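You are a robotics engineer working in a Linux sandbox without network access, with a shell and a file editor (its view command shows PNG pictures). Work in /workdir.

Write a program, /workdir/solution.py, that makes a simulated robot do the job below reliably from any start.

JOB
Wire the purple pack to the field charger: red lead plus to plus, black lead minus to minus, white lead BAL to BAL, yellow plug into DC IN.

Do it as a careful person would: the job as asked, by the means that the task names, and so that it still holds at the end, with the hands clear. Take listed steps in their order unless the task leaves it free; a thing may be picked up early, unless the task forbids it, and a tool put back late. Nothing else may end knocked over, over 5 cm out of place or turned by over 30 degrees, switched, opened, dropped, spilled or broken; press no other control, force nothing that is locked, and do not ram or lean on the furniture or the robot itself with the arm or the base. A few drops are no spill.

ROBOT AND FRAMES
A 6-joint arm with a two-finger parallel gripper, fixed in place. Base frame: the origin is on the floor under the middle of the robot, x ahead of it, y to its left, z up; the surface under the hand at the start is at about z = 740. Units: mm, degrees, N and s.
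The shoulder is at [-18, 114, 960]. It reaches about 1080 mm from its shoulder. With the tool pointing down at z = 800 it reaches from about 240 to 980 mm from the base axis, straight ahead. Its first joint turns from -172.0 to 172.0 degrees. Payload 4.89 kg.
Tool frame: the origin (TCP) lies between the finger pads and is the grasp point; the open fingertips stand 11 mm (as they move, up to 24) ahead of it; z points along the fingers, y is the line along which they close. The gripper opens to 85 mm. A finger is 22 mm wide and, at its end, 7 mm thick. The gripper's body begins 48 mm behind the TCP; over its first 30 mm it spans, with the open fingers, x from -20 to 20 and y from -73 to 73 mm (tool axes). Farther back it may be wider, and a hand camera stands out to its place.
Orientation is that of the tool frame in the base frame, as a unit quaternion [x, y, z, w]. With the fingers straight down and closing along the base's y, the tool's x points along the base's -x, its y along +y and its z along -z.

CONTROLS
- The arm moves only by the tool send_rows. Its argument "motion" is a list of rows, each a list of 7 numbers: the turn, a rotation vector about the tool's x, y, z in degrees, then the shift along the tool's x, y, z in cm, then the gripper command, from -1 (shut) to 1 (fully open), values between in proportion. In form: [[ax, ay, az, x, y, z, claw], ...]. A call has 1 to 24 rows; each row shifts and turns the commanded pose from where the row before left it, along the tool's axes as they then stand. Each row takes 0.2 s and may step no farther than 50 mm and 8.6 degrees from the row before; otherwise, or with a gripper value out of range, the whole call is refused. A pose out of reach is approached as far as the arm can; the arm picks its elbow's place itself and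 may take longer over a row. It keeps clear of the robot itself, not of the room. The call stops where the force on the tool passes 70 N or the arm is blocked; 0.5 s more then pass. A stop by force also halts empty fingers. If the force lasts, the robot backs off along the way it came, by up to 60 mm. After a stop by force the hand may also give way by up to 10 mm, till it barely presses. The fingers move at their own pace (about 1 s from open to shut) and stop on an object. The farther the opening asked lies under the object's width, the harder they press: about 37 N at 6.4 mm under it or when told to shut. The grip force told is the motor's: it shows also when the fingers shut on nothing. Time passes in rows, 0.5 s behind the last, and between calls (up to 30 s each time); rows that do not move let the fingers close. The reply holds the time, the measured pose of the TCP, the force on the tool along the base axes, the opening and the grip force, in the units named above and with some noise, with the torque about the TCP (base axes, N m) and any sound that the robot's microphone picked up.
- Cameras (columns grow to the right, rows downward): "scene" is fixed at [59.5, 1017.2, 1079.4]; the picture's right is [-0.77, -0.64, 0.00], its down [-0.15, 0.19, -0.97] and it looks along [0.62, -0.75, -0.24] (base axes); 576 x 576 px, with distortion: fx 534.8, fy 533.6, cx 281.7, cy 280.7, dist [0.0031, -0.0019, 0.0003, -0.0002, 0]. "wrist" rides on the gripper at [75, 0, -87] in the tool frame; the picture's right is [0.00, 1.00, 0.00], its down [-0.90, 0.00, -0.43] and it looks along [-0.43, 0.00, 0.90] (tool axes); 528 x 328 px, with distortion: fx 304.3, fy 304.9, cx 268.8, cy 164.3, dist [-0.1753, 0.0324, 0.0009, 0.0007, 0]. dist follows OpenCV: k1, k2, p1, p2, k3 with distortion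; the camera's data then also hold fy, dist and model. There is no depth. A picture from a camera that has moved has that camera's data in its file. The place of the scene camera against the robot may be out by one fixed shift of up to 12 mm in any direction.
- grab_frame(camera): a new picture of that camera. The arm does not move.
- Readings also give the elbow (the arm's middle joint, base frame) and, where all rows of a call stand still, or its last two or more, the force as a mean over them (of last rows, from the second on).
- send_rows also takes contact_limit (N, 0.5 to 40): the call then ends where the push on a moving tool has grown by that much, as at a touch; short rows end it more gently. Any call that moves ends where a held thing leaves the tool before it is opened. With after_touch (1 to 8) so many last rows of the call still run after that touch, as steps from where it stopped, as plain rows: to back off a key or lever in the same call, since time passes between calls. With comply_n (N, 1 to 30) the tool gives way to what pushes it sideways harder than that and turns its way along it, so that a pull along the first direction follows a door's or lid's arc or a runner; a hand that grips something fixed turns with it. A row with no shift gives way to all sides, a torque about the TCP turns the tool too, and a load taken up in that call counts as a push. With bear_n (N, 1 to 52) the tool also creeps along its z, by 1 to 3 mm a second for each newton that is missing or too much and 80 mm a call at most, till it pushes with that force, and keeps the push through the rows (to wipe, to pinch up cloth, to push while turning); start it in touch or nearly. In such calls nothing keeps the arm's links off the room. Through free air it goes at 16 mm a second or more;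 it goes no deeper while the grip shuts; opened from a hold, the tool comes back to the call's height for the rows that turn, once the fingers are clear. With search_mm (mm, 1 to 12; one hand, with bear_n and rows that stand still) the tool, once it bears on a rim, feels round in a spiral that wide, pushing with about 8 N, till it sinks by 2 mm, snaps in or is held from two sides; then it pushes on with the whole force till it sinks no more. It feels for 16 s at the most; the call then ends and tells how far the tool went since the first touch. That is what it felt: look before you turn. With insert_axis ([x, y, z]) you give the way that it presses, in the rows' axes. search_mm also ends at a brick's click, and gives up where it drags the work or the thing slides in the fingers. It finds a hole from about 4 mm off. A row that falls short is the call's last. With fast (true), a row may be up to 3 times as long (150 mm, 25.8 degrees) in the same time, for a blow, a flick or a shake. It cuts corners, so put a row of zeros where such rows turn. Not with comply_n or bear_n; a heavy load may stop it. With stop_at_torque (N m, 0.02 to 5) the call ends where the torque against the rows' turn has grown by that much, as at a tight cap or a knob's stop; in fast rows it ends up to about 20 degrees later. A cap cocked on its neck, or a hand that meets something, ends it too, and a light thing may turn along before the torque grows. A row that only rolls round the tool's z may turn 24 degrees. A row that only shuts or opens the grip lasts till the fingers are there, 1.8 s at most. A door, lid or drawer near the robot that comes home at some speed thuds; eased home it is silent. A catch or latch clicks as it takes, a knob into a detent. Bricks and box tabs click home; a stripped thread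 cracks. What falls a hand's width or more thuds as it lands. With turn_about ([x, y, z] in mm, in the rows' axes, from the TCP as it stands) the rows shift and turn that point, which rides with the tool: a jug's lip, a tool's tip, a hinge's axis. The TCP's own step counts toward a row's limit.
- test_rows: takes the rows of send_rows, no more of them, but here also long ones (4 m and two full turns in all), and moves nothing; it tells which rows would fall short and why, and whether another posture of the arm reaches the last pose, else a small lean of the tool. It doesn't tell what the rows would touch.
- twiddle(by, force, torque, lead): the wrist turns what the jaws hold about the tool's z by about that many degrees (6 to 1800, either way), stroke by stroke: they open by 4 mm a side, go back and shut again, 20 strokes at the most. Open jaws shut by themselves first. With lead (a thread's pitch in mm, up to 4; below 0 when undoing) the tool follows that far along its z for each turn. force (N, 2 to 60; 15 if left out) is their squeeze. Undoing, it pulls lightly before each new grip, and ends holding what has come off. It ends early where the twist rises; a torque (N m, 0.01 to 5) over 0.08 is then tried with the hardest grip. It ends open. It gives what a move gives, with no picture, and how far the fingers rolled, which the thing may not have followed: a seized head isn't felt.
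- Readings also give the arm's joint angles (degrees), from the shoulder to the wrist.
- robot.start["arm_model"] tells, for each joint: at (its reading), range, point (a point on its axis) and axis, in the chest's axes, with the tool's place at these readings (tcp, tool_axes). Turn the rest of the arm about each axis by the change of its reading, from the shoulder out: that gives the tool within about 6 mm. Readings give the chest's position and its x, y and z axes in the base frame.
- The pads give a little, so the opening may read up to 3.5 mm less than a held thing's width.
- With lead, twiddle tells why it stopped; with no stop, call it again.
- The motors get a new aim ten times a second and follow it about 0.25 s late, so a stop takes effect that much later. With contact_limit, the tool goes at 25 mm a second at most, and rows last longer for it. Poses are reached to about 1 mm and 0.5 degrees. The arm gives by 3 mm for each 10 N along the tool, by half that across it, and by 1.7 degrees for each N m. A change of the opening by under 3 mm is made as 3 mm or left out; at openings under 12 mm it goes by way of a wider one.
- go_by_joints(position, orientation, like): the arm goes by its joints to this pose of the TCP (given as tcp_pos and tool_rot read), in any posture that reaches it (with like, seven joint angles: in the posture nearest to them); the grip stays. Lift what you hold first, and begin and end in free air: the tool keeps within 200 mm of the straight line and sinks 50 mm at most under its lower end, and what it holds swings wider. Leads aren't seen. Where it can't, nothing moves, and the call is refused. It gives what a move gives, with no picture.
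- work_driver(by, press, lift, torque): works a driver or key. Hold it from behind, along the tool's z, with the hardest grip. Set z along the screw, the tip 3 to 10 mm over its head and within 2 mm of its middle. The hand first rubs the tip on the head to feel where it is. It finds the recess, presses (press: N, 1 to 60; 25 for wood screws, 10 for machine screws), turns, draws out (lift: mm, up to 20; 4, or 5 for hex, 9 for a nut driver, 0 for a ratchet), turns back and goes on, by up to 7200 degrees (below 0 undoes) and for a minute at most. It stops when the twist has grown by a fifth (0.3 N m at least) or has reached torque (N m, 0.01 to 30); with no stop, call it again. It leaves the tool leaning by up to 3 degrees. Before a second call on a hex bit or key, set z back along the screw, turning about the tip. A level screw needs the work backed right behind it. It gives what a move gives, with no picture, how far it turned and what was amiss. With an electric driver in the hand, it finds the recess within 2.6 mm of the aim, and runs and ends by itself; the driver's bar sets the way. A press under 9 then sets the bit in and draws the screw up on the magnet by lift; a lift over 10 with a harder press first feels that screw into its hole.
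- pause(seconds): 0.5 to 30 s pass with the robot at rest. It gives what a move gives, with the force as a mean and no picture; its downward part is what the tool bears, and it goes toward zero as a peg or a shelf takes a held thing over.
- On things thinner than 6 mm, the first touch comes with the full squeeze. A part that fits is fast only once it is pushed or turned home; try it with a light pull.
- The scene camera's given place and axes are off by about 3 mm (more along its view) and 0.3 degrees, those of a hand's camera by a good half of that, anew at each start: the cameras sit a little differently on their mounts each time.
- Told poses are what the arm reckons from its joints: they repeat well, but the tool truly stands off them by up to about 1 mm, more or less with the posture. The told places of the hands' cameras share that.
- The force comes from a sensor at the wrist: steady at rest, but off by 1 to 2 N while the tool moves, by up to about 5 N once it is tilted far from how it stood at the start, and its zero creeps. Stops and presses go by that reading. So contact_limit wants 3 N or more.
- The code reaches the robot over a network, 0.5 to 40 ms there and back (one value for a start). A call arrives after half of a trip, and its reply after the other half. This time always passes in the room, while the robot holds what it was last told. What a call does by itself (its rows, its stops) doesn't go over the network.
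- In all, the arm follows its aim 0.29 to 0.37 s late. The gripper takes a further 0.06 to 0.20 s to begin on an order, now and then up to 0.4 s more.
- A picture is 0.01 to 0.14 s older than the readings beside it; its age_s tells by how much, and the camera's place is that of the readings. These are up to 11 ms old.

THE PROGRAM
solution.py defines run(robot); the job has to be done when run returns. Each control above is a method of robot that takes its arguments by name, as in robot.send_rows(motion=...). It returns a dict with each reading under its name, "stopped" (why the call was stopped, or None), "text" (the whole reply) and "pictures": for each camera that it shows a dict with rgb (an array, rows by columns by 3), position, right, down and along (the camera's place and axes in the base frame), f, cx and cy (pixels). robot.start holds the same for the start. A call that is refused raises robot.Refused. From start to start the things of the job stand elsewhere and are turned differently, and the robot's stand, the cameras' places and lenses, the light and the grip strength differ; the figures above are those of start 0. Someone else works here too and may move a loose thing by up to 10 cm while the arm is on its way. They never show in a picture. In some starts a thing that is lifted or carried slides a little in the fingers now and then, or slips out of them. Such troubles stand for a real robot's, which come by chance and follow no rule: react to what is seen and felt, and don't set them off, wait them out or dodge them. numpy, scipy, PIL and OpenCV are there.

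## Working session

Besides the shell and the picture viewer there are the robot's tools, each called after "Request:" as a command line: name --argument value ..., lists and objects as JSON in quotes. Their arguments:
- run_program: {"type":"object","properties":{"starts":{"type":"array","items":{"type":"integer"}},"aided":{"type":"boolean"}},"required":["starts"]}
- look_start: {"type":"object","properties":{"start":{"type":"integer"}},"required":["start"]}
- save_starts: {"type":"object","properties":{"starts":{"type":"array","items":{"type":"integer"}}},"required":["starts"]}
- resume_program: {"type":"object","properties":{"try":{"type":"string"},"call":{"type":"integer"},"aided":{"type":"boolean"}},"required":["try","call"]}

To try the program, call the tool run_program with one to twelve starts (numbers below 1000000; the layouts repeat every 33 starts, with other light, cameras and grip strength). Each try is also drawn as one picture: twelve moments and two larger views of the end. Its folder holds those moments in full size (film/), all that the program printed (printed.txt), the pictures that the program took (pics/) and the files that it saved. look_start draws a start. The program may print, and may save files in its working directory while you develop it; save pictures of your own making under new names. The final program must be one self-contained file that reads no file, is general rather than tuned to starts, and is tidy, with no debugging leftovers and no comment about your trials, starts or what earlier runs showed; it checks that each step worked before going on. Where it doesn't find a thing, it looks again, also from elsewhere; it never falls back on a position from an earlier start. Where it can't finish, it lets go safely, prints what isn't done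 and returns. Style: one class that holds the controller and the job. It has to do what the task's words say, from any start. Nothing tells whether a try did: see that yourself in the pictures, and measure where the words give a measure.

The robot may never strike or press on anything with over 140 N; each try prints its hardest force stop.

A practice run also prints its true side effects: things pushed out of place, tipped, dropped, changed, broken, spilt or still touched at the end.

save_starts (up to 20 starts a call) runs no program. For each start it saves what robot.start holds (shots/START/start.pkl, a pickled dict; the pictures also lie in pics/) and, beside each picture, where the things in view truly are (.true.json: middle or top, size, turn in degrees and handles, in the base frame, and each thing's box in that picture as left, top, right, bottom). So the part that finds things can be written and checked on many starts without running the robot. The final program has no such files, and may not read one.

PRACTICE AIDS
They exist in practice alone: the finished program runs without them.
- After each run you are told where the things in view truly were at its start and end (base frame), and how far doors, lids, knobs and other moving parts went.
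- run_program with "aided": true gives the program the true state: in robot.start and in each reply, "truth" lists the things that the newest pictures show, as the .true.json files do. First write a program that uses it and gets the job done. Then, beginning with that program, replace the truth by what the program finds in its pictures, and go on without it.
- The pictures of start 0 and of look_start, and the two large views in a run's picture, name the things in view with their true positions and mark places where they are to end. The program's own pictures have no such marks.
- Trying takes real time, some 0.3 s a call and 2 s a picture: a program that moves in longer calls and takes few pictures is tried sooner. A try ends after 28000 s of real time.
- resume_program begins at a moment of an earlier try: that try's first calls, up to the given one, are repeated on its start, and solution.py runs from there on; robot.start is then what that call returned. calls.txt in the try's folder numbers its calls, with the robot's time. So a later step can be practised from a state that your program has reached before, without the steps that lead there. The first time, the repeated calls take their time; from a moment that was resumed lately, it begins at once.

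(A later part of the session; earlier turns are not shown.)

Request:
run_program --starts '[19312]'

```text
start 19312: the program ran to its end; ended at 415 s after 232 calls; force stops 0; side effects: none; picture: runs/024_start19312/film.png
truly, at the start (base frame, mm): white lead middle [542.0, 518.0, 742.0]; white plug middle [618.0, 597.0, 746.0], turned -72.0 degrees; white plug middle [649.0, 498.0, 746.0], turned -72.0 degrees; red lead middle [561.0, 333.0, 744.0]; red plug middle [672.0, 348.0, 746.0], turned -110.0 degrees; red plug middle [637.0, 250.0, 746.0], turned -109.0 degrees; black lead middle [582.0, 266.0, 742.0]; black plug middle [690.0, 295.0, 746.0], turned -102.0 degrees; black plug middle [668.0, 194.0, 746.0], turned -102.0 degrees; yellow supply lead middle [614.0, 702.0, 743.0]; yellow plug middle [649.0, 668.0, 746.0], turned -89.0 degrees
truly, at the end (base frame, mm): white lead middle [647.0, 370.0, 759.0]; white plug middle [735.0, 460.0, 772.0], turned -90.0 degrees; white plug middle [735.0, 282.0, 772.0], turned -90.0 degrees; red lead middle [646.0, 453.0, 756.0]; red plug middle [738.0, 540.0, 772.0], turned -90.0 degrees; red plug middle [739.0, 366.0, 772.0], turned -90.0 degrees; black lead middle [647.0, 412.0, 757.0]; black plug middle [738.0, 500.0, 772.0], turned -90.0 degrees; black plug middle [739.0, 324.0, 772.0], turned -90.0 degrees; yellow supply lead middle [650.0, 634.0, 750.0]; yellow plug middle [735.0, 580.0, 772.0], turned -90.0 degrees; purple hard-case pack middle [772.0, 324.0, 767.0], turned -90.0 degrees; green receiver battery middle [658.0, 0.0, 755.0], turned -6.0 degrees; orange receiver middle [558.0, 0.0, 748.0], turned -170.0 degrees
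All seven plugs are home.
```

Request:
run_program --starts '[33017,36319,39620,42922,46223,49525,52826,56128,59429,62731,66032,69315]'

```text
start 33017: the program ran to its end; ended at 398 s after 232 calls; force stops 0; side effects: none; picture: runs/025_start33017/film.png
truly, at the start (base frame, mm): white lead middle [441.0, 467.0, 742.0]; white plug middle [471.0, 571.0, 746.0], turned -44.0 degrees; white plug middle [545.0, 499.0, 746.0], turned -44.0 degrees; red lead middle [536.0, 374.0, 744.0]; red plug middle [595.0, 470.0, 746.0], turned -60.0 degrees; red plug middle [648.0, 380.0, 746.0], turned -59.0 degrees; black lead middle [611.0, 345.0, 742.0]; black plug middle [649.0, 450.0, 746.0], turned -48.0 degrees; black plug middle [719.0, 373.0, 746.0], turned -48.0 degrees; yellow supply lead middle [407.0, 623.0, 743.0]; yellow plug middle [461.0, 652.0, 746.0], turned -45.0 degrees; white spinner cone middle [168.0, 748.0, 764.0], turned -45.0 degrees; knurled propeller nut middle [115.0, 794.0, 747.0], turned -45.0 degrees
truly, at the end (base frame, mm): white lead middle [655.0, 401.0, 759.0]; white plug middle [654.0, 526.0, 772.0], turned -45.0 degrees; white plug middle [780.0, 402.0, 772.0], turned -45.0 degrees; red lead middle [597.0, 459.0, 756.0]; red plug middle [600.0, 585.0, 772.0], turned -45.0 degrees; red plug middle [723.0, 464.0, 772.0], turned -45.0 degrees; black lead middle [625.0, 431.0, 758.0]; black plug middle [628.0, 557.0, 772.0], turned -45.0 degrees; black plug middle [752.0, 434.0, 772.0], turned -45.0 degrees; yellow supply lead middle [472.0, 588.0, 749.0]; yellow plug middle [569.0, 612.0, 772.0], turned -45.0 degrees; purple hard-case pack middle [776.0, 458.0, 767.0], turned -45.0 degrees; green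 receiver battery middle [925.0, 147.0, 755.0], turned 39.0 degrees; orange receiver middle [854.0, 76.0, 748.0], turned -125.0 degrees
All seven plugs are home.

start 36319: the program ran to its end; ended at 430 s after 246 calls; force stops 0; side effects: none; picture: runs/025_start36319/film.png
truly, at the start (base frame, mm): white lead middle [542.0, 559.0, 742.0]; white plug middle [641.0, 603.0, 746.0], turned -94.0 degrees; white plug middle [633.0, 500.0, 746.0], turned -94.0 degrees; red lead middle [583.0, 311.0, 744.0]; red plug middle [684.0, 360.0, 746.0], turned -92.0 degrees; red plug middle [681.0, 256.0, 746.0], turned -92.0 degrees; black lead middle [573.0, 248.0, 742.0]; black plug middle [666.0, 311.0, 746.0], turned -83.0 degrees; black plug middle [678.0, 208.0, 746.0], turned -83.0 degrees; yellow supply lead middle [616.0, 711.0, 743.0]; yellow plug middle [655.0, 680.0, 746.0], turned -94.0 degrees; purple hard-case pack middle [772.0, 325.0, 767.0], turned -90.0 degrees; orange receiver middle [558.0, 0.0, 748.0], turned -170.0 degrees; yellow battery keeper middle [453.0, -5.0, 744.0], turned -96.0 degrees; green receiver battery middle [658.0, 0.0, 755.0], turned -6.0 degrees
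truly, at the end (base frame, mm): white lead middle [647.0, 371.0, 759.0]; white plug middle [735.0, 460.0, 772.0], turned -90.0 degrees; white plug middle [735.0, 283.0, 772.0], turned -90.0 degrees; red lead middle [646.0, 454.0, 756.0]; red plug middle [738.0, 540.0, 772.0], turned -90.0 degrees; red plug middle [739.0, 367.0, 772.0], turned -90.0 degrees; black lead middle [647.0, 412.0, 757.0]; black plug middle [738.0, 500.0, 772.0], turned -90.0 degrees; black plug middle [739.0, 325.0, 772.0], turned -90.0 degrees; yellow supply lead middle [650.0, 631.0, 750.0]; yellow plug middle [735.0, 580.0, 772.0], turned -90.0 degrees; purple hard-case pack middle [772.0, 325.0, 767.0], turned -90.0 degrees; green receiver battery middle [658.0, 0.0, 755.0], turned -6.0 degrees; orange receiver middle [558.0, 0.0, 748.0], turned -170.0 degrees
All seven plugs are home.

start 39620: the program ran to its end; ended at 384 s after 216 calls; force stops 0; side effects: none; picture: runs/025_start39620/film.png
truly, at the start (base frame, mm): white lead middle [552.0, 609.0, 742.0]; white plug middle [641.0, 672.0, 746.0], turned -83.0 degrees; white plug middle [653.0, 569.0, 746.0], turned -83.0 degrees; red lead middle [525.0, 442.0, 742.0]; red plug middle [613.0, 512.0, 746.0], turned -79.0 degrees; red plug middle [633.0, 410.0, 746.0], turned -79.0 degrees; black lead middle [541.0, 208.0, 742.0]; black plug middle [606.0, 299.0, 746.0], turned -63.0 degrees; black plug middle [652.0, 205.0, 746.0], turned -63.0 degrees; yellow supply lead middle [561.0, 753.0, 743.0]; yellow plug middle [592.0, 710.0, 746.0], turned -96.0 degrees
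truly, at the end (base frame, mm): white lead middle [597.0, 421.0, 759.0]; white plug middle [685.0, 510.0, 772.0], turned -90.0 degrees; white plug middle [685.0, 333.0, 772.0], turned -90.0 degrees; red lead middle [596.0, 503.0, 756.0]; red plug middle [688.0, 590.0, 772.0], turned -90.0 degrees; red plug middle [689.0, 417.0, 772.0], turned -90.0 degrees; black lead middle [596.0, 462.0, 758.0]; black plug middle [688.0, 550.0, 772.0], turned -90.0 degrees; black plug middle [689.0, 375.0, 772.0], turned -90.0 degrees; yellow supply lead middle [600.0, 684.0, 750.0]; yellow plug middle [685.0, 630.0, 772.0], turned -90.0 degrees; purple hard-case pack middle [722.0, 375.0, 767.0], turned -90.0 degrees; green receiver battery middle [608.0, 50.0, 755.0], turned -6.0 degrees; orange receiver middle [508.0, 50.0, 748.0], turned -170.0 degrees
All seven plugs are home.

start 42922: the program ran to its end; ended at 413 s after 247 calls; force stops 0; side effects: none; picture: runs/025_start42922/film.png
truly, at the start (base frame, mm): white lead middle [435.0, 453.0, 744.0]; white plug middle [536.0, 495.0, 746.0], turned -92.0 degrees; white plug middle [525.0, 394.0, 748.0], turned -97.0 degrees; red lead middle [492.0, 367.0, 744.0]; red plug middle [567.0, 447.0, 746.0], turned -70.0 degrees; red plug middle [604.0, 361.0, 746.0], turned -67.0 degrees; black lead middle [548.0, 361.0, 742.0]; black plug middle [648.0, 415.0, 746.0], turned -89.0 degrees; black plug middle [646.0, 311.0, 746.0], turned -88.0 degrees; yellow supply lead middle [567.0, 704.0, 743.0]; yellow plug middle [609.0, 675.0, 746.0], turned -92.0 degrees; green receiver battery middle [608.0, 0.0, 755.0], turned -6.0 degrees; orange receiver middle [508.0, 0.0, 748.0], turned -170.0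 degrees; black servo middle [558.0, -90.0, 762.0], turned 84.0 degrees; black servo middle [628.0, -90.0, 762.0], turned -95.0 degrees; black servo middle [488.0, -90.0, 762.0], turned -82.0 degrees
truly, at the end (base frame, mm): white lead middle [597.0, 371.0, 758.0]; white plug middle [684.0, 460.0, 772.0], turned -90.0 degrees; white plug middle [685.0, 283.0, 772.0], turned -90.0 degrees; red lead middle [596.0, 453.0, 756.0]; red plug middle [688.0, 540.0, 772.0], turned -90.0 degrees; red plug middle [689.0, 367.0, 772.0], turned -90.0 degrees; black lead middle [596.0, 414.0, 757.0]; black plug middle [688.0, 500.0, 772.0], turned -90.0 degrees; black plug middle [689.0, 325.0, 772.0], turned -90.0 degrees; yellow supply lead middle [600.0, 631.0, 750.0]; yellow plug middle [685.0, 580.0, 772.0], turned -90.0 degrees; purple hard-case pack middle [722.0, 325.0, 767.0], turned -90.0 degrees; green receiver battery middle [608.0, 0.0, 755.0], turned -6.0 degrees; orange receiver middle [508.0, 0.0, 748.0], turned -170.0 degrees
All seven plugs are home.

start 46223: the program ran to its end; ended at 434 s after 257 calls; force stops 0; side effects: none; picture: runs/025_start46223/film.png
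truly, at the start (base frame, mm): white lead middle [549.0, 531.0, 742.0]; white plug middle [657.0, 525.0, 746.0], turned -122.0 degrees; white plug middle [602.0, 437.0, 746.0], turned -122.0 degrees; red lead middle [565.0, 371.0, 743.0]; red plug middle [674.0, 416.0, 746.0], turned -101.0 degrees; red plug middle [654.0, 314.0, 746.0], turned -101.0 degrees; black lead middle [520.0, 331.0, 742.0]; black plug middle [627.0, 362.0, 746.0], turned -101.0 degrees; black plug middle [607.0, 260.0, 746.0], turned -101.0 degrees; yellow supply lead middle [631.0, 630.0, 743.0]; yellow plug middle [693.0, 581.0, 746.0], turned -90.0 degrees; purple hard-case pack middle [772.0, 275.0, 767.0], turned -90.0 degrees; orange receiver middle [558.0, -50.0, 748.0], turned -170.0 degrees; yellow battery keeper middle [453.0, -55.0, 744.0], turned -96.0 degrees
truly, at the end (base frame, mm): white lead middle [646.0, 321.0, 759.0]; white plug middle [735.0, 410.0, 772.0], turned -90.0 degrees; white plug middle [735.0, 233.0, 772.0], turned -90.0 degrees; red lead middle [647.0, 394.0, 756.0]; red plug middle [738.0, 490.0, 772.0], turned -90.0 degrees; red plug middle [739.0, 317.0, 772.0], turned -90.0 degrees; black lead middle [647.0, 362.0, 757.0]; black plug middle [738.0, 450.0, 772.0], turned -90.0 degrees; black plug middle [739.0, 275.0, 772.0], turned -90.0 degrees; yellow supply lead middle [650.0, 593.0, 750.0]; yellow plug middle [735.0, 530.0, 772.0], turned -90.0 degrees; purple hard-case pack middle [772.0, 275.0, 767.0], turned -90.0 degrees; green receiver battery middle [658.0, -50.0, 755.0], turned -6.0 degrees; orange receiver middle [558.0, -50.0, 748.0], turned -170.0 degrees
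All seven plugs are home.

start 49525: the program ran to its end; ended at 438 s after 252 calls; force stops 0; side effects: none; picture: runs/025_start49525/film.png
truly, at the start (base frame, mm): white lead middle [486.0, 613.0, 742.0]; white plug middle [585.0, 657.0, 746.0], turned -95.0 degrees; white plug middle [577.0, 553.0, 746.0], turned -95.0 degrees; red lead middle [500.0, 388.0, 744.0]; red plug middle [608.0, 423.0, 746.0], turned -99.0 degrees; red plug middle [586.0, 314.0, 746.0], turned -103.0 degrees; black lead middle [543.0, 292.0, 742.0]; black plug middle [627.0, 367.0, 746.0], turned -77.0 degrees; black plug middle [651.0, 266.0, 746.0], turned -76.0 degrees; yellow supply lead middle [570.0, 761.0, 743.0]; yellow plug middle [614.0, 735.0, 746.0], turned -95.0 degrees; orange receiver middle [508.0, 50.0, 748.0], turned -170.0 degrees; green receiver battery middle [608.0, 50.0, 755.0], turned -6.0 degrees; yellow battery keeper middle [403.0, 45.0, 744.0], turned -96.0 degrees; purple hard-case pack middle [722.0, 375.0, 767.0], turned -90.0 degrees; black servo middle [488.0, -40.0, 762.0], turned -82.0 degrees
truly, at the end (base frame, mm): white lead middle [597.0, 421.0, 759.0]; white plug middle [685.0, 510.0, 772.0], turned -90.0 degrees; white plug middle [685.0, 333.0, 772.0], turned -90.0 degrees; red lead middle [596.0, 504.0, 756.0]; red plug middle [688.0, 590.0, 772.0], turned -90.0 degrees; red plug middle [689.0, 417.0, 772.0], turned -90.0 degrees; black lead middle [597.0, 462.0, 757.0]; black plug middle [688.0, 550.0, 772.0], turned -90.0 degrees; black plug middle [689.0, 375.0, 772.0], turned -90.0 degrees; yellow supply lead middle [600.0, 680.0, 750.0]; yellow plug middle [685.0, 630.0, 772.0], turned -90.0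 degrees; purple hard-case pack middle [722.0, 375.0, 767.0], turned -90.0 degrees; green receiver battery middle [608.0, 50.0, 755.0], turned -6.0 degrees
All seven plugs are home.

start 52826: the program ran to its end; ended at 417 s after 240 calls; force stops 0; side effects: none; picture: runs/025_start52826/film.png
truly, at the start (base frame, mm): white lead middle [581.0, 100.0, 742.0]; white plug middle [688.0, 120.0, 746.0], turned -108.0 degrees; white plug middle [657.0, 21.0, 746.0], turned -108.0 degrees; red lead middle [555.0, -57.0, 743.0]; red plug middle [677.0, -52.0, 746.0], turned -115.0 degrees; red plug middle [592.0, -173.0, 746.0], turned -135.0 degrees; black lead middle [611.0, -170.0, 742.0]; black plug middle [701.0, -103.0, 746.0], turned -81.0 degrees; black plug middle [717.0, -205.0, 746.0], turned -81.0 degrees; yellow supply lead middle [659.0, 307.0, 743.0]; yellow plug middle [687.0, 275.0, 746.0], turned -89.0 degrees; purple hard-case pack middle [822.0, -75.0, 767.0], turned -90.0 degrees
truly, at the end (base frame, mm): white lead middle [697.0, -29.0, 759.0]; white plug middle [785.0, 60.0, 772.0], turned -90.0 degrees; white plug middle [785.0, -117.0, 772.0], turned -90.0 degrees; red lead middle [696.0, 54.0, 756.0]; red plug middle [788.0, 140.0, 772.0], turned -90.0 degrees; red plug middle [789.0, -33.0, 772.0], turned -90.0 degrees; black lead middle [697.0, 13.0, 757.0]; black plug middle [788.0, 100.0, 772.0], turned -90.0 degrees; black plug middle [789.0, -75.0, 772.0], turned -90.0 degrees; yellow supply lead middle [700.0, 233.0, 750.0]; yellow plug middle [785.0, 180.0, 772.0], turned -90.0 degrees; purple hard-case pack middle [822.0, -75.0, 767.0], turned -90.0 degrees; green receiver battery middle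 [708.0, -400.0, 755.0], turned -6.0 degrees
All seven plugs are home.

start 56128: the program ran to its end; ended at 444 s after 246 calls; force stops 0; side effects: none; picture: runs/025_start56128/film.png
truly, at the start (base frame, mm): white lead middle [490.0, 380.0, 743.0]; white plug middle [600.0, 409.0, 746.0], turned -99.0 degrees; white plug middle [567.0, 312.0, 747.0], turned -100.0 degrees; red lead middle [539.0, 254.0, 744.0]; red plug middle [653.0, 260.0, 746.0], turned -113.0 degrees; red plug middle [607.0, 167.0, 746.0], turned -113.0 degrees; black lead middle [585.0, 298.0, 742.0]; black plug middle [695.0, 316.0, 746.0], turned -108.0 degrees; black plug middle [662.0, 217.0, 746.0], turned -108.0 degrees; yellow supply lead middle [621.0, 595.0, 743.0]; yellow plug middle [671.0, 561.0, 746.0], turned -83.0 degrees; purple hard-case pack middle [772.0, 225.0, 767.0], turned -90.0 degrees
truly, at the end (base frame, mm): white lead middle [646.0, 272.0, 759.0]; white plug middle [735.0, 360.0, 772.0], turned -90.0 degrees; white plug middle [735.0, 183.0, 772.0], turned -90.0 degrees; red lead middle [646.0, 353.0, 756.0]; red plug middle [738.0, 440.0, 772.0], turned -90.0 degrees; red plug middle [738.0, 267.0, 772.0], turned -90.0 degrees; black lead middle [647.0, 313.0, 757.0]; black plug middle [738.0, 400.0, 772.0], turned -90.0 degrees; black plug middle [739.0, 225.0, 772.0], turned -90.0 degrees; yellow supply lead middle [649.0, 540.0, 750.0]; yellow plug middle [735.0, 480.0, 772.0], turned -90.0 degrees; purple hard-case pack middle [772.0, 225.0, 767.0], turned -90.0 degrees; green receiver battery middle [658.0, -100.0, 755.0], turned -6.0 degrees; orange receiver middle [558.0, -100.0, 748.0], turned -170.0 degrees
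All seven plugs are home.

start 59429: the program ran to its end; ended at 370 s after 214 calls; force stops 0; side effects: none; picture: runs/025_start59429/film.png
truly, at the start (base frame, mm): white lead middle [542.0, 542.0, 742.0]; white plug middle [627.0, 610.0, 746.0], turned -80.0 degrees; white plug middle [645.0, 507.0, 746.0], turned -80.0 degrees; red lead middle [486.0, 362.0, 742.0]; red plug middle [548.0, 456.0, 746.0], turned -61.0 degrees; red plug middle [599.0, 365.0, 746.0], turned -61.0 degrees; black lead middle [521.0, 249.0, 742.0]; black plug middle [608.0, 320.0, 746.0], turned -78.0 degrees; black plug middle [629.0, 218.0, 746.0], turned -78.0 degrees; yellow supply lead middle [573.0, 695.0, 743.0]; yellow plug middle [625.0, 656.0, 746.0], turned -89.0 degrees; green receiver battery middle [608.0, 0.0, 755.0], turned -6.0 degrees; black servo middle [558.0, -90.0, 762.0], turned 84.0 degrees; orange receiver middle [508.0, 0.0, 748.0], turned -170.0 degrees; black servo middle [628.0, -90.0, 762.0], turned -95.0 degrees; black servo middle [488.0, -90.0, 762.0], turned -82.0 degrees
truly, at the end (base frame, mm): white lead middle [596.0, 370.0, 759.0]; white plug middle [685.0, 460.0, 772.0], turned -90.0 degrees; white plug middle [685.0, 283.0, 772.0], turned -90.0 degrees; red lead middle [596.0, 454.0, 756.0]; red plug middle [688.0, 540.0, 772.0], turned -89.0 degrees; red plug middle [689.0, 367.0, 772.0], turned -90.0 degrees; black lead middle [596.0, 412.0, 758.0]; black plug middle [688.0, 500.0, 772.0], turned -90.0 degrees; black plug middle [689.0, 325.0, 772.0], turned -90.0 degrees; yellow supply lead middle [599.0, 638.0, 750.0]; yellow plug middle [685.0, 580.0, 772.0], turned -90.0 degrees; purple hard-case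 pack middle [722.0, 325.0, 767.0], turned -90.0 degrees; green receiver battery middle [608.0, 0.0, 755.0], turned -6.0 degrees; orange receiver middle [508.0, 0.0, 748.0], turned -170.0 degrees
All seven plugs are home.

start 62731: the program ran to its end; ended at 434 s after 243 calls; force stops 0; side effects: none; picture: runs/025_start62731/film.png
truly, at the start (base frame, mm): white lead middle [534.0, 438.0, 742.0]; white plug middle [633.0, 483.0, 746.0], turned -94.0 degrees; white plug middle [625.0, 379.0, 746.0], turned -94.0 degrees; red lead middle [522.0, 306.0, 744.0]; red plug middle [638.0, 344.0, 746.0], turned -94.0 degrees; red plug middle [600.0, 224.0, 746.0], turned -108.0 degrees; black lead middle [566.0, 206.0, 742.0]; black plug middle [644.0, 286.0, 746.0], turned -75.0 degrees; black plug middle [676.0, 181.0, 746.0], turned -73.0 degrees; yellow supply lead middle [615.0, 712.0, 743.0]; yellow plug middle [652.0, 685.0, 746.0], turned -91.0 degrees
truly, at the end (base frame, mm): white lead middle [647.0, 371.0, 757.0]; white plug middle [735.0, 460.0, 772.0], turned -90.0 degrees; white plug middle [735.0, 283.0, 771.0], turned -90.0 degrees; red lead middle [646.0, 454.0, 756.0]; red plug middle [738.0, 540.0, 772.0], turned -90.0 degrees; red plug middle [739.0, 367.0, 772.0], turned -90.0 degrees; black lead middle [647.0, 413.0, 757.0]; black plug middle [738.0, 500.0, 772.0], turned -90.0 degrees; black plug middle [739.0, 325.0, 772.0], turned -90.0 degrees; yellow supply lead middle [650.0, 631.0, 750.0]; yellow plug middle [735.0, 580.0, 772.0], turned -90.0 degrees; purple hard-case pack middle [772.0, 325.0, 767.0], turned -90.0 degrees; green receiver battery middle [658.0, 0.0, 755.0], turned -6.0 degrees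; orange receiver middle [558.0, 0.0, 748.0], turned -170.0 degrees
All seven plugs are home.

start 66032: the program ran to its end; ended at 461 s after 299 calls; force stops 0; side effects: none; picture: runs/025_start66032/film.png
truly, at the start (base frame, mm): white lead middle [571.0, 93.0, 742.0]; white plug middle [678.0, 76.0, 746.0], turned -128.0 degrees; white plug middle [615.0, -6.0, 746.0], turned -128.0 degrees; red lead middle [633.0, -112.0, 742.0]; red plug middle [729.0, -55.0, 746.0], turned -87.0 degrees; red plug middle [735.0, -159.0, 746.0], turned -87.0 degrees; black lead middle [584.0, -121.0, 744.0]; black plug middle [693.0, -124.0, 746.0], turned -119.0 degrees; black plug middle [653.0, -209.0, 746.0], turned -115.0 degrees; yellow supply lead middle [668.0, 183.0, 743.0]; yellow plug middle [711.0, 130.0, 746.0], turned -84.0 degrees; white spinner cone middle [598.0, 460.0, 764.0], turned -90.0 degrees; grey scrap tray middle [703.0, 345.0, 751.0], turned -90.0 degrees; knurled propeller nut middle [593.0, 530.0, 747.0], turned -90.0 degrees; motor test stand middle [708.0, 530.0, 801.0], turned -90.0 degrees; thick washer middle [598.0, 590.0, 744.0], turned -90.0 degrees
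truly, at the end (base frame, mm): white lead middle [672.0, -124.0, 748.0]; white plug middle [686.0, 33.0, 746.0], turned -25.0 degrees; white plug middle [785.0, -217.0, 771.0], turned -90.0 degrees; red lead middle [696.0, -48.0, 757.0]; red plug middle [788.0, 40.0, 772.0], turned -90.0 degrees; red plug middle [789.0, -133.0, 772.0], turned -90.0 degrees; black lead middle [696.0, -89.0, 759.0]; black plug middle [788.0, 0.0, 772.0], turned -90.0 degrees; black plug middle [789.0, -175.0, 772.0], turned -90.0 degrees; yellow supply lead middle [668.0, 183.0, 743.0]; yellow plug middle [711.0, 130.0, 746.0], turned -84.0 degrees; purple hard-case pack middle [822.0, -175.0, 767.0], turned -90.0 degrees; green receiver battery middle [708.0, -500.0, 755.0], turned -6.0 degrees
Not done: the white plug in the charger, the yellow plug in the charger.

start 69315: the program ran to its end; ended at 380 s after 216 calls; force stops 0; side effects: none; picture: runs/025_start69315/film.png
truly, at the start (base frame, mm): white lead middle [461.0, 597.0, 742.0]; white plug middle [552.0, 656.0, 746.0], turned -86.0 degrees; white plug middle [560.0, 553.0, 746.0], turned -86.0 degrees; red lead middle [483.0, 467.0, 742.0]; red plug middle [592.0, 494.0, 746.0], turned -103.0 degrees; red plug middle [568.0, 393.0, 746.0], turned -103.0 degrees; black lead middle [547.0, 202.0, 742.0]; black plug middle [618.0, 289.0, 746.0], turned -67.0 degrees; black plug middle [659.0, 193.0, 746.0], turned -67.0 degrees; yellow supply lead middle [556.0, 770.0, 743.0]; yellow plug middle [570.0, 736.0, 746.0], turned -93.0 degrees; purple hard-case pack middle [722.0, 375.0, 767.0], turned -90.0 degrees
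truly, at the end (base frame, mm): white lead middle [597.0, 421.0, 759.0]; white plug middle [685.0, 510.0, 772.0], turned -90.0 degrees; white plug middle [685.0, 332.0, 772.0], turned -90.0 degrees; red lead middle [596.0, 503.0, 756.0]; red plug middle [688.0, 590.0, 772.0], turned -90.0 degrees; red plug middle [689.0, 416.0, 772.0], turned -90.0 degrees; black lead middle [596.0, 462.0, 758.0]; black plug middle [688.0, 550.0, 772.0], turned -90.0 degrees; black plug middle [689.0, 374.0, 772.0], turned -90.0 degrees; yellow supply lead middle [601.0, 684.0, 750.0]; yellow plug middle [685.0, 630.0, 772.0], turned -90.0 degrees; purple hard-case pack middle [722.0, 374.0, 767.0], turned -90.0 degrees; green receiver battery middle [608.0, 50.0, 755.0], turned -6.0 degrees; orange receiver middle [508.0, 50.0, 748.0], turned -170.0 degrees
All seven plugs are home.
```

View /workdir/runs/025_start66032/film.png

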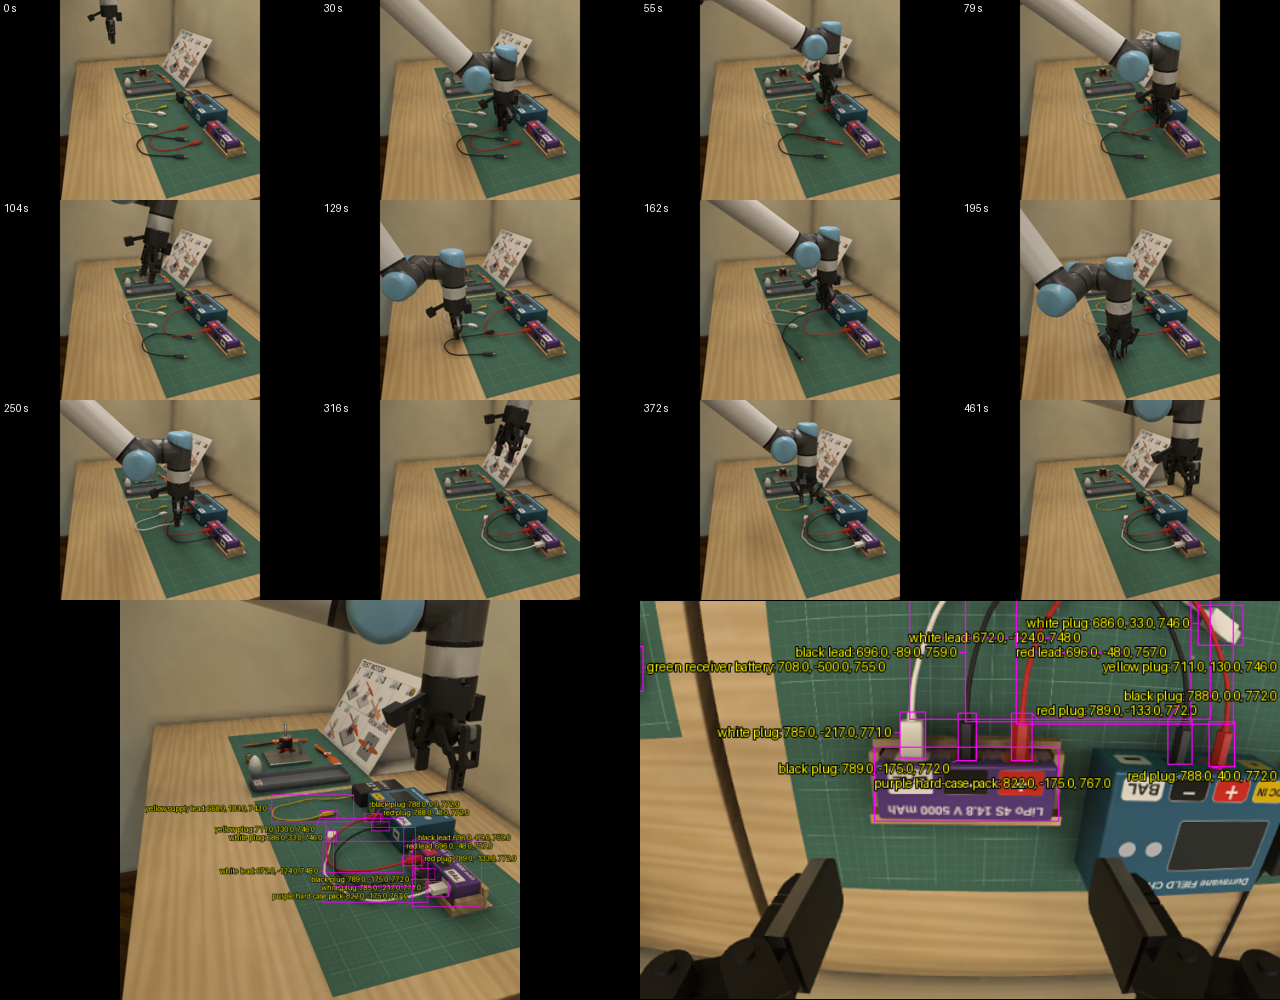

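```bash
cd /workdir; ls runs/025_start66032 runs/025_start66032/pics | head -80; sed -n 140,300p runs/025_start66032/calls.txt | cut -c1-170; cat dev/sheet.py
```

```text
runs/025_start66032:
calls.txt
film
film.png
pics
printed.txt
solution.py

runs/025_start66032/pics:
000_scene.json
000_scene.png
000_wrist.json
000_wrist.png
004_wrist.json
004_wrist.png
008_wrist.json
008_wrist.png
012_wrist.json
012_wrist.png
015_wrist.json
015_wrist.png
019_wrist.json
019_wrist.png
043_wrist.json
043_wrist.png
047_wrist.json
047_wrist.png
050_wrist.json
050_wrist.png
073_wrist.json
073_wrist.png
077_wrist.json
077_wrist.png
080_wrist.json
080_wrist.png
084_wrist.json
084_wrist.png
087_wrist.json
087_wrist.png
091_wrist.json
091_wrist.png
094_wrist.json
094_wrist.png
109_wrist.json
109_wrist.png
112_wrist.json
112_wrist.png
136_wrist.json
136_wrist.png
140_wrist.json
140_wrist.png
143_wrist.json
143_wrist.png
166_wrist.json
166_wrist.png
169_wrist.json
169_wrist.png
173_wrist.json
173_wrist.png
196_wrist.json
196_wrist.png
199_wrist.json
199_wrist.png
202_wrist.json
202_wrist.png
206_wrist.json
206_wrist.png
209_wrist.json
209_wrist.png
212_wrist.json
212_wrist.png
215_wrist.json
215_wrist.png
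219_wrist.json
219_wrist.png
222_wrist.json
222_wrist.png
225_wrist.json
225_wrist.png
228_wrist.json
140 228.9 s send_rows
141 229.7 s send_rows
142 229.8 s grab_frame
143 233.0 s send_rows
144 234.0 s send_rows
145 234.0 s grab_frame
146 235.8 s send_rows
147 237.6 s send_rows
148 240.0 s send_rows
149 241.2 s send_rows
150 244.6 s send_rows
151 250.0 s send_rows
152 255.4 s send_rows
153 257.0 s send_rows
154 258.9 s send_rows
155 260.6 s send_rows
156 261.3 s send_rows
157 262.1 s send_rows
158 266.1 s send_rows
159 267.1 s send_rows
160 267.9 s send_rows
161 268.7 s send_rows
162 270.1 s send_rows
163 271.1 s send_rows
164 272.3 s send_rows
165 273.1 s send_rows
166 273.1 s grab_frame
167 276.6 s send_rows
168 277.4 s send_rows
169 277.4 s grab_frame
170 279.2 s send_rows
171 280.0 s send_rows
172 280.0 s grab_frame
173 281.9 s send_rows
174 282.7 s send_rows
175 282.7 s grab_frame
176 286.4 s send_rows
177 287.4 s send_rows
178 287.4 s grab_frame
179 290.4 s send_rows
180 291.2 s send_rows
181 291.2 s grab_frame
182 294.9 s send_rows
183 295.9 s send_rows
184 295.9 s grab_frame
185 298.9 s send_rows
186 299.6 s send_rows
187 299.7 s grab_frame
188 303.2 s send_rows
189 304.2 s send_rows
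190 304.3 s grab_frame
191 307.3 s send_rows
192 308.1 s send_rows
193 308.1 s grab_frame
194 311.9 s send_rows
195 312.9 s send_rows
196 312.9 s grab_frame
197 315.8 s send_rows
198 316.6 s send_rows
199 316.6 s grab_frame
200 320.2 s send_rows
201 321.2 s send_rows
202 321.2 s grab_frame
203 324.2 s send_rows
204 325.0 s send_rows
205 325.0 s grab_frame
206 328.9 s send_rows
207 329.9 s send_rows
208 329.9 s grab_frame
209 332.8 s send_rows
210 333.6 s send_rows
211 333.6 s grab_frame
212 337.2 s send_rows
213 338.2 s send_rows
214 338.2 s grab_frame
215 341.1 s send_rows
216 341.9 s send_rows
217 341.9 s grab_frame
218 345.6 s send_rows
219 346.6 s send_rows
220 346.6 s grab_frame
221 349.7 s send_rows
222 350.5 s send_rows
223 350.5 s grab_frame
224 354.4 s send_rows
225 355.4 s send_rows
226 355.4 s grab_frame
227 358.4 s send_rows
228 359.2 s send_rows
229 359.2 s grab_frame
230 363.4 s send_rows
231 364.1 s send_rows
232 364.2 s grab_frame
233 367.5 s send_rows
234 368.3 s send_rows
235 368.4 s grab_frame
236 372.1 s send_rows
237 373.1 s send_rows
238 373.2 s grab_frame
239 376.1 s send_rows
240 376.9 s send_rows
241 376.9 s grab_frame
242 380.6 s send_rows
243 381.6 s send_rows
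244 381.6 s grab_frame
245 384.5 s send_rows
246 385.3 s send_rows
247 385.3 s grab_frame
248 388.8 s send_rows
249 389.8 s send_rows
250 389.8 s grab_frame
251 392.8 s send_rows
252 393.6 s send_rows
253 393.6 s grab_frame
254 397.1 s send_rows
255 398.1 s send_rows
256 398.1 s grab_frame
257 401.0 s send_rows
258 401.8 s send_rows
259 401.8 s grab_frame
260 405.8 s send_rows
261 406.8 s send_rows
262 406.8 s grab_frame
263 409.9 s send_rows
264 410.7 s send_rows
265 410.7 s grab_frame
266 414.4 s send_rows
267 415.4 s send_rows
268 415.4 s grab_frame
269 418.4 s send_rows
270 419.2 s send_rows
271 419.2 s grab_frame
272 422.9 s send_rows
273 423.9 s send_rows
274 423.9 s grab_frame
275 426.9 s send_rows
276 427.7 s send_rows
277 427.7 s grab_frame
278 431.2 s send_rows
279 432.2 s send_rows
280 432.2 s grab_frame
281 435.3 s send_rows
282 436.1 s send_rows
283 436.1 s grab_frame
284 439.7 s send_rows
285 440.7 s send_rows
286 440.7 s grab_frame
287 443.7 s send_rows
288 444.5 s send_rows
289 444.5 s grab_frame
290 448.2 s send_rows
291 449.2 s send_rows
292 449.2 s grab_frame
293 452.4 s send_rows
294 453.2 s send_rows
295 453.2 s grab_frame
296 457.1 s send_rows
297 457.9 s send_rows
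298 457.9 s grab_frame
299 461.0 s send_rows
import glob,cv2,numpy as np,sys
fs=sorted(glob.glob(f'runs/{sys.argv[1]}/pics/*wrist.png')); print(len(fs))
fs=fs[int(sys.argv[2]):int(sys.argv[3])]; sc=float(sys.argv[4]); nc=int(sys.argv[5])
ims=[]
for f in fs:
    im=cv2.resize(cv2.imread(f),None,fx=sc,fy=sc,interpolation=cv2.INTER_AREA); cv2.putText(im,f.split('/')[-1][:3],(3,im.shape[0]-5),0,.45,(0,255,255),1); ims.append(im)
while len(ims)%nc: ims.append(np.zeros_like(ims[0]))
cv2.imwrite('dev/m.png',np.vstack([np.hstack(ims[i:i+nc]) for i in range(0,len(ims),nc)]))
```

```bash
cd /workdir; python3 dev/sheet.py 025_start66032 18 27 0.8 3; ls runs/025_start66032/pics | grep wrist.png | sed -n 19,27p
```

```text
69
136_wrist.png
140_wrist.png
143_wrist.png
166_wrist.png
169_wrist.png
173_wrist.png
196_wrist.png
199_wrist.png
202_wrist.png
```

View /workdir/dev/m.png

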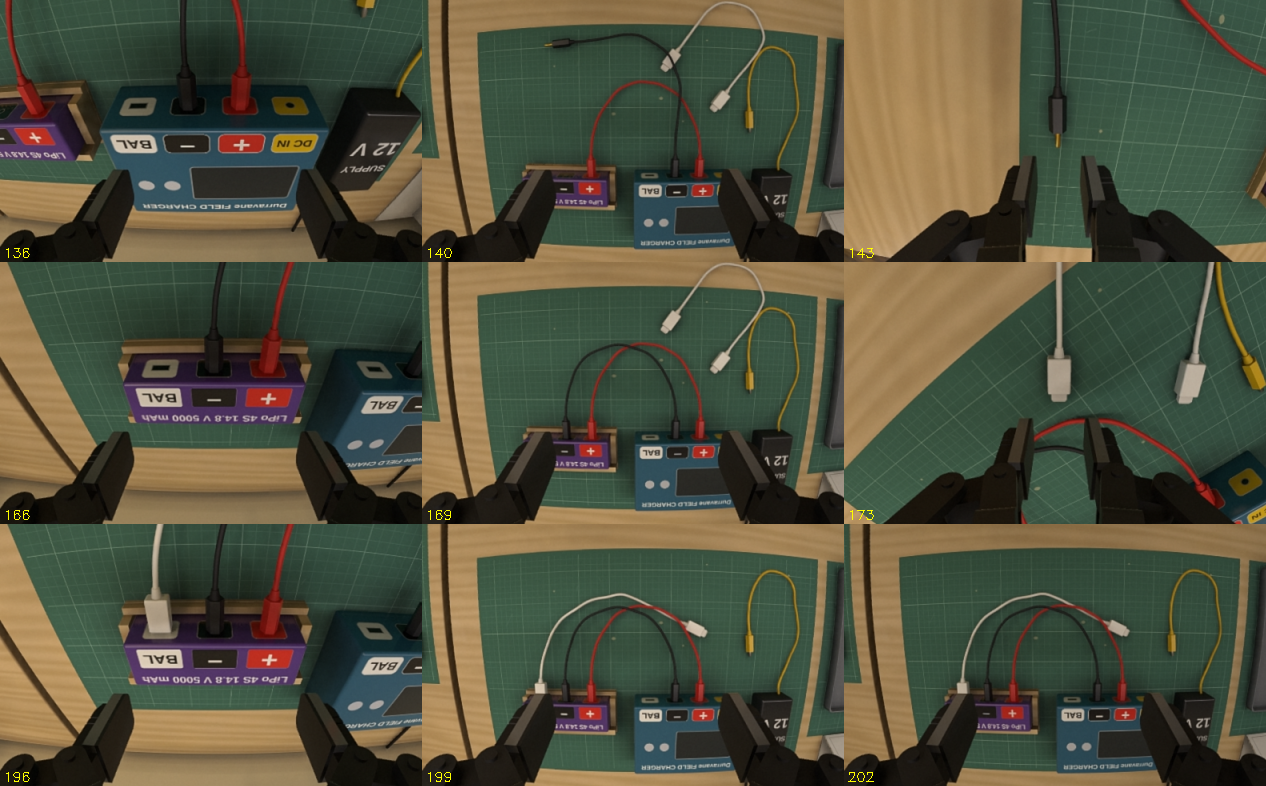

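```bash
cd /workdir; python3 - <<'E'
import cv2,numpy as np
r='runs/025_start66032/pics/'
a=cv2.imread(r+'202_wrist.png'); b=cv2.imread(r+'206_wrist.png')
import glob
print(sorted(glob.glob(r+'2[01]*wrist.png')))
cv2.imwrite('dev/m.png',np.vstack([cv2.resize(a[20:240,60:420],None,fx=2.6,fy=2.6,interpolation=cv2.INTER_CUBIC)[:, :936], cv2.resize(b,(936,581),interpolation=cv2.INTER_CUBIC)]))
E
```

```text
['runs/025_start66032/pics/202_wrist.png', 'runs/025_start66032/pics/206_wrist.png', 'runs/025_start66032/pics/209_wrist.png', 'runs/025_start66032/pics/212_wrist.png', 'runs/025_start66032/pics/215_wrist.png', 'runs/025_start66032/pics/219_wrist.png']
```

View /workdir/dev/m.png

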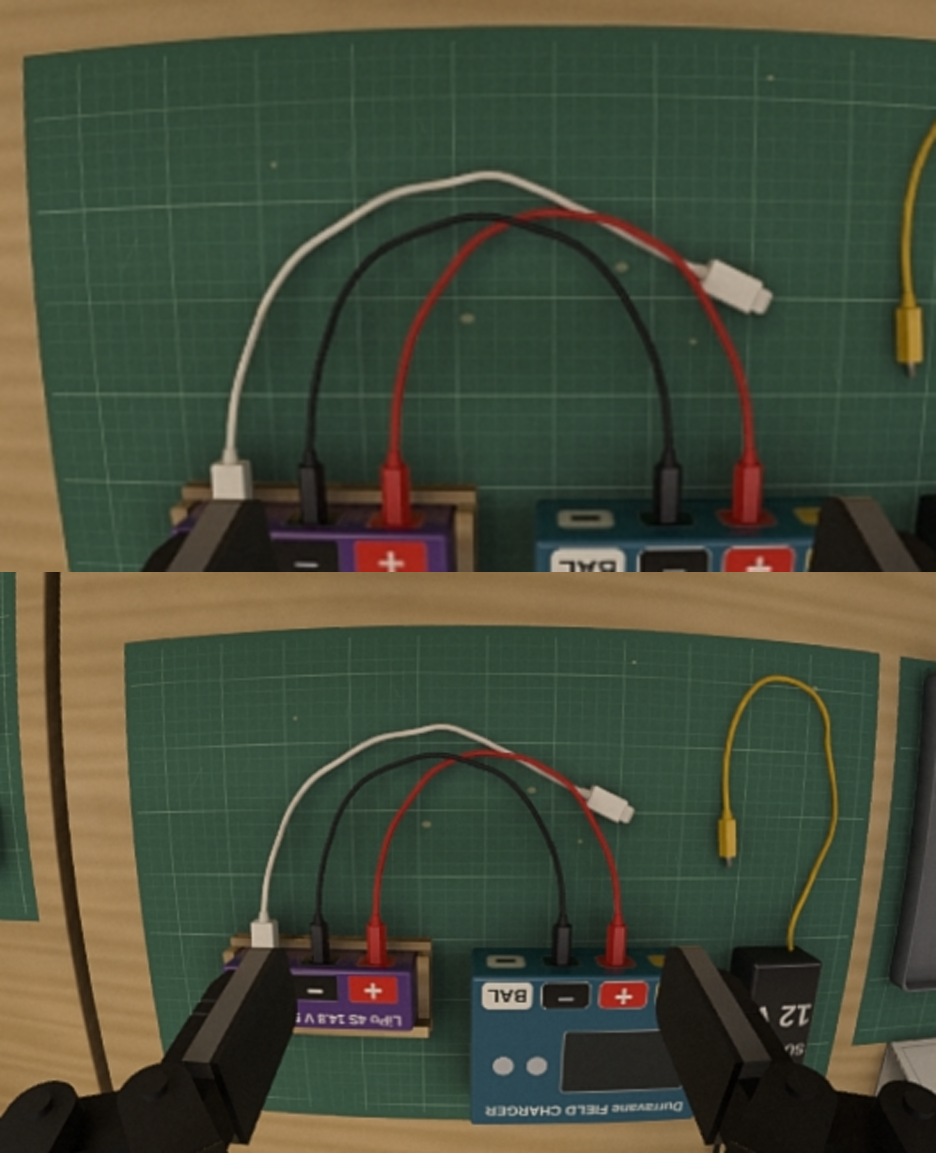

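```bash
cd /workdir; cat dev/t12.py | head -30; cat dev/mk.sh; cat dev/xdrop.py; python3 dev/sheet.py 025_start66032 27 33 0.8 3
```

```text
import sys; sys.path.insert(0,'dev')
from src import *
import pickle,time
class R:
    def __init__(s,r): s.start=r
    def grab_frame(s,camera): return s.start
def mkpic(r):
    return Wiring(R(r)).look()
if __name__=='__main__':
    log=pickle.load(open('runs/006_start0/log.pkl','rb'))
    for i in (0,1,2):
        pic=mkpic(log[i][1]); print([(round(s,2),None if c is None else np.round(c[:2],1).tolist(),y and round(y,2)) for s,c,y in (find_device(pic,d) for d in DEVICES)])
    for n,r in log:
        if n.split()[0] not in ('over','near'): continue
        col=n.split()[1]; pic=mkpic(r); t0=time.time(); o=[]
        for s,c,y in find_plugs(pic,col,lambda p:(p[...,0]<686)&(p[...,1]>75)&(p[...,1]<775))[:3]:
            txt=f'X({s:.2f})'
            for t in r['truth']:
                if t['name']!=col+' plug': continue
                yy=t['yaw']+90; b=np.array(t['centre'])+frame(yy)[0]*(22-(36+PLUGS[col]['pin'])/2); e=frame(yy)@(c-b)
                if np.hypot(*e[:2])<15: txt=f'[{s:.2f} {e[0]:.1f} {e[1]:.1f} {wrap(y-yy):.0f} cl {clutter(pic,c,y,10,20):.2f} tr {len(trace_cord(pic,col,c-22*frame(y)[0],y+180))*5}]'
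            o.append(txt)
        print(n,*o,round(time.time()-t0,1))
#!/bin/bash
# builds the development solution.py: source + optional experiment + tracing wrapper
cd /workdir
{ cat dev/src.py
echo "
_SHOW='measure_device loose_plugs approach pick fetch insert lay_down wire pinch_cord drag check_hold reseat socket_fit draw_out'.split()
_QUIET='rise push press rock feel_for_hole carry reach_down relax settle find_devices'.split()
_MAIN=lambda w:w.run()"
[ -n "$1" ] && cat $1
cat dev/wrap.py; } > solution.py
python3 -c "import ast;ast.parse(open('solution.py').read())"
_c0=Wiring.carry
_DR={}
def _dropcarry(self,colour,target,yaw):
    rng=_DR.setdefault(id(self),np.random.default_rng(int(abs(self.robot.start['pictures']['wrist']['rgb'].astype(int).sum()))))
    n=self.__dict__.setdefault('_nd',{}); 
    if n.get(colour,0)<1 and rng.random()<0.55:
        n[colour]=n.get(colour,0)+1
        f=rng.uniform(0,1.05)
        self.move(at_height(self.position, CARRY_Z), None, step=4.0, contact_limit=7)
        f=min(f,1); p=self.position+f*(at_height(target,CARRY_Z)-self.position)
        self.move(p,self.yaw+f*wrap(yaw-self.yaw),step=5.0,contact_limit=7)
        self.grip(30.0); self.send([[0]*6]*3); self.grip(0.0)
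        print('  DROP',colour,round(f,2),np.round(self.local(self.position)),self.state['gripper_width'])
        return False
    return _c0(self,colour,target,yaw)
Wiring.carry=_dropcarry
69
```

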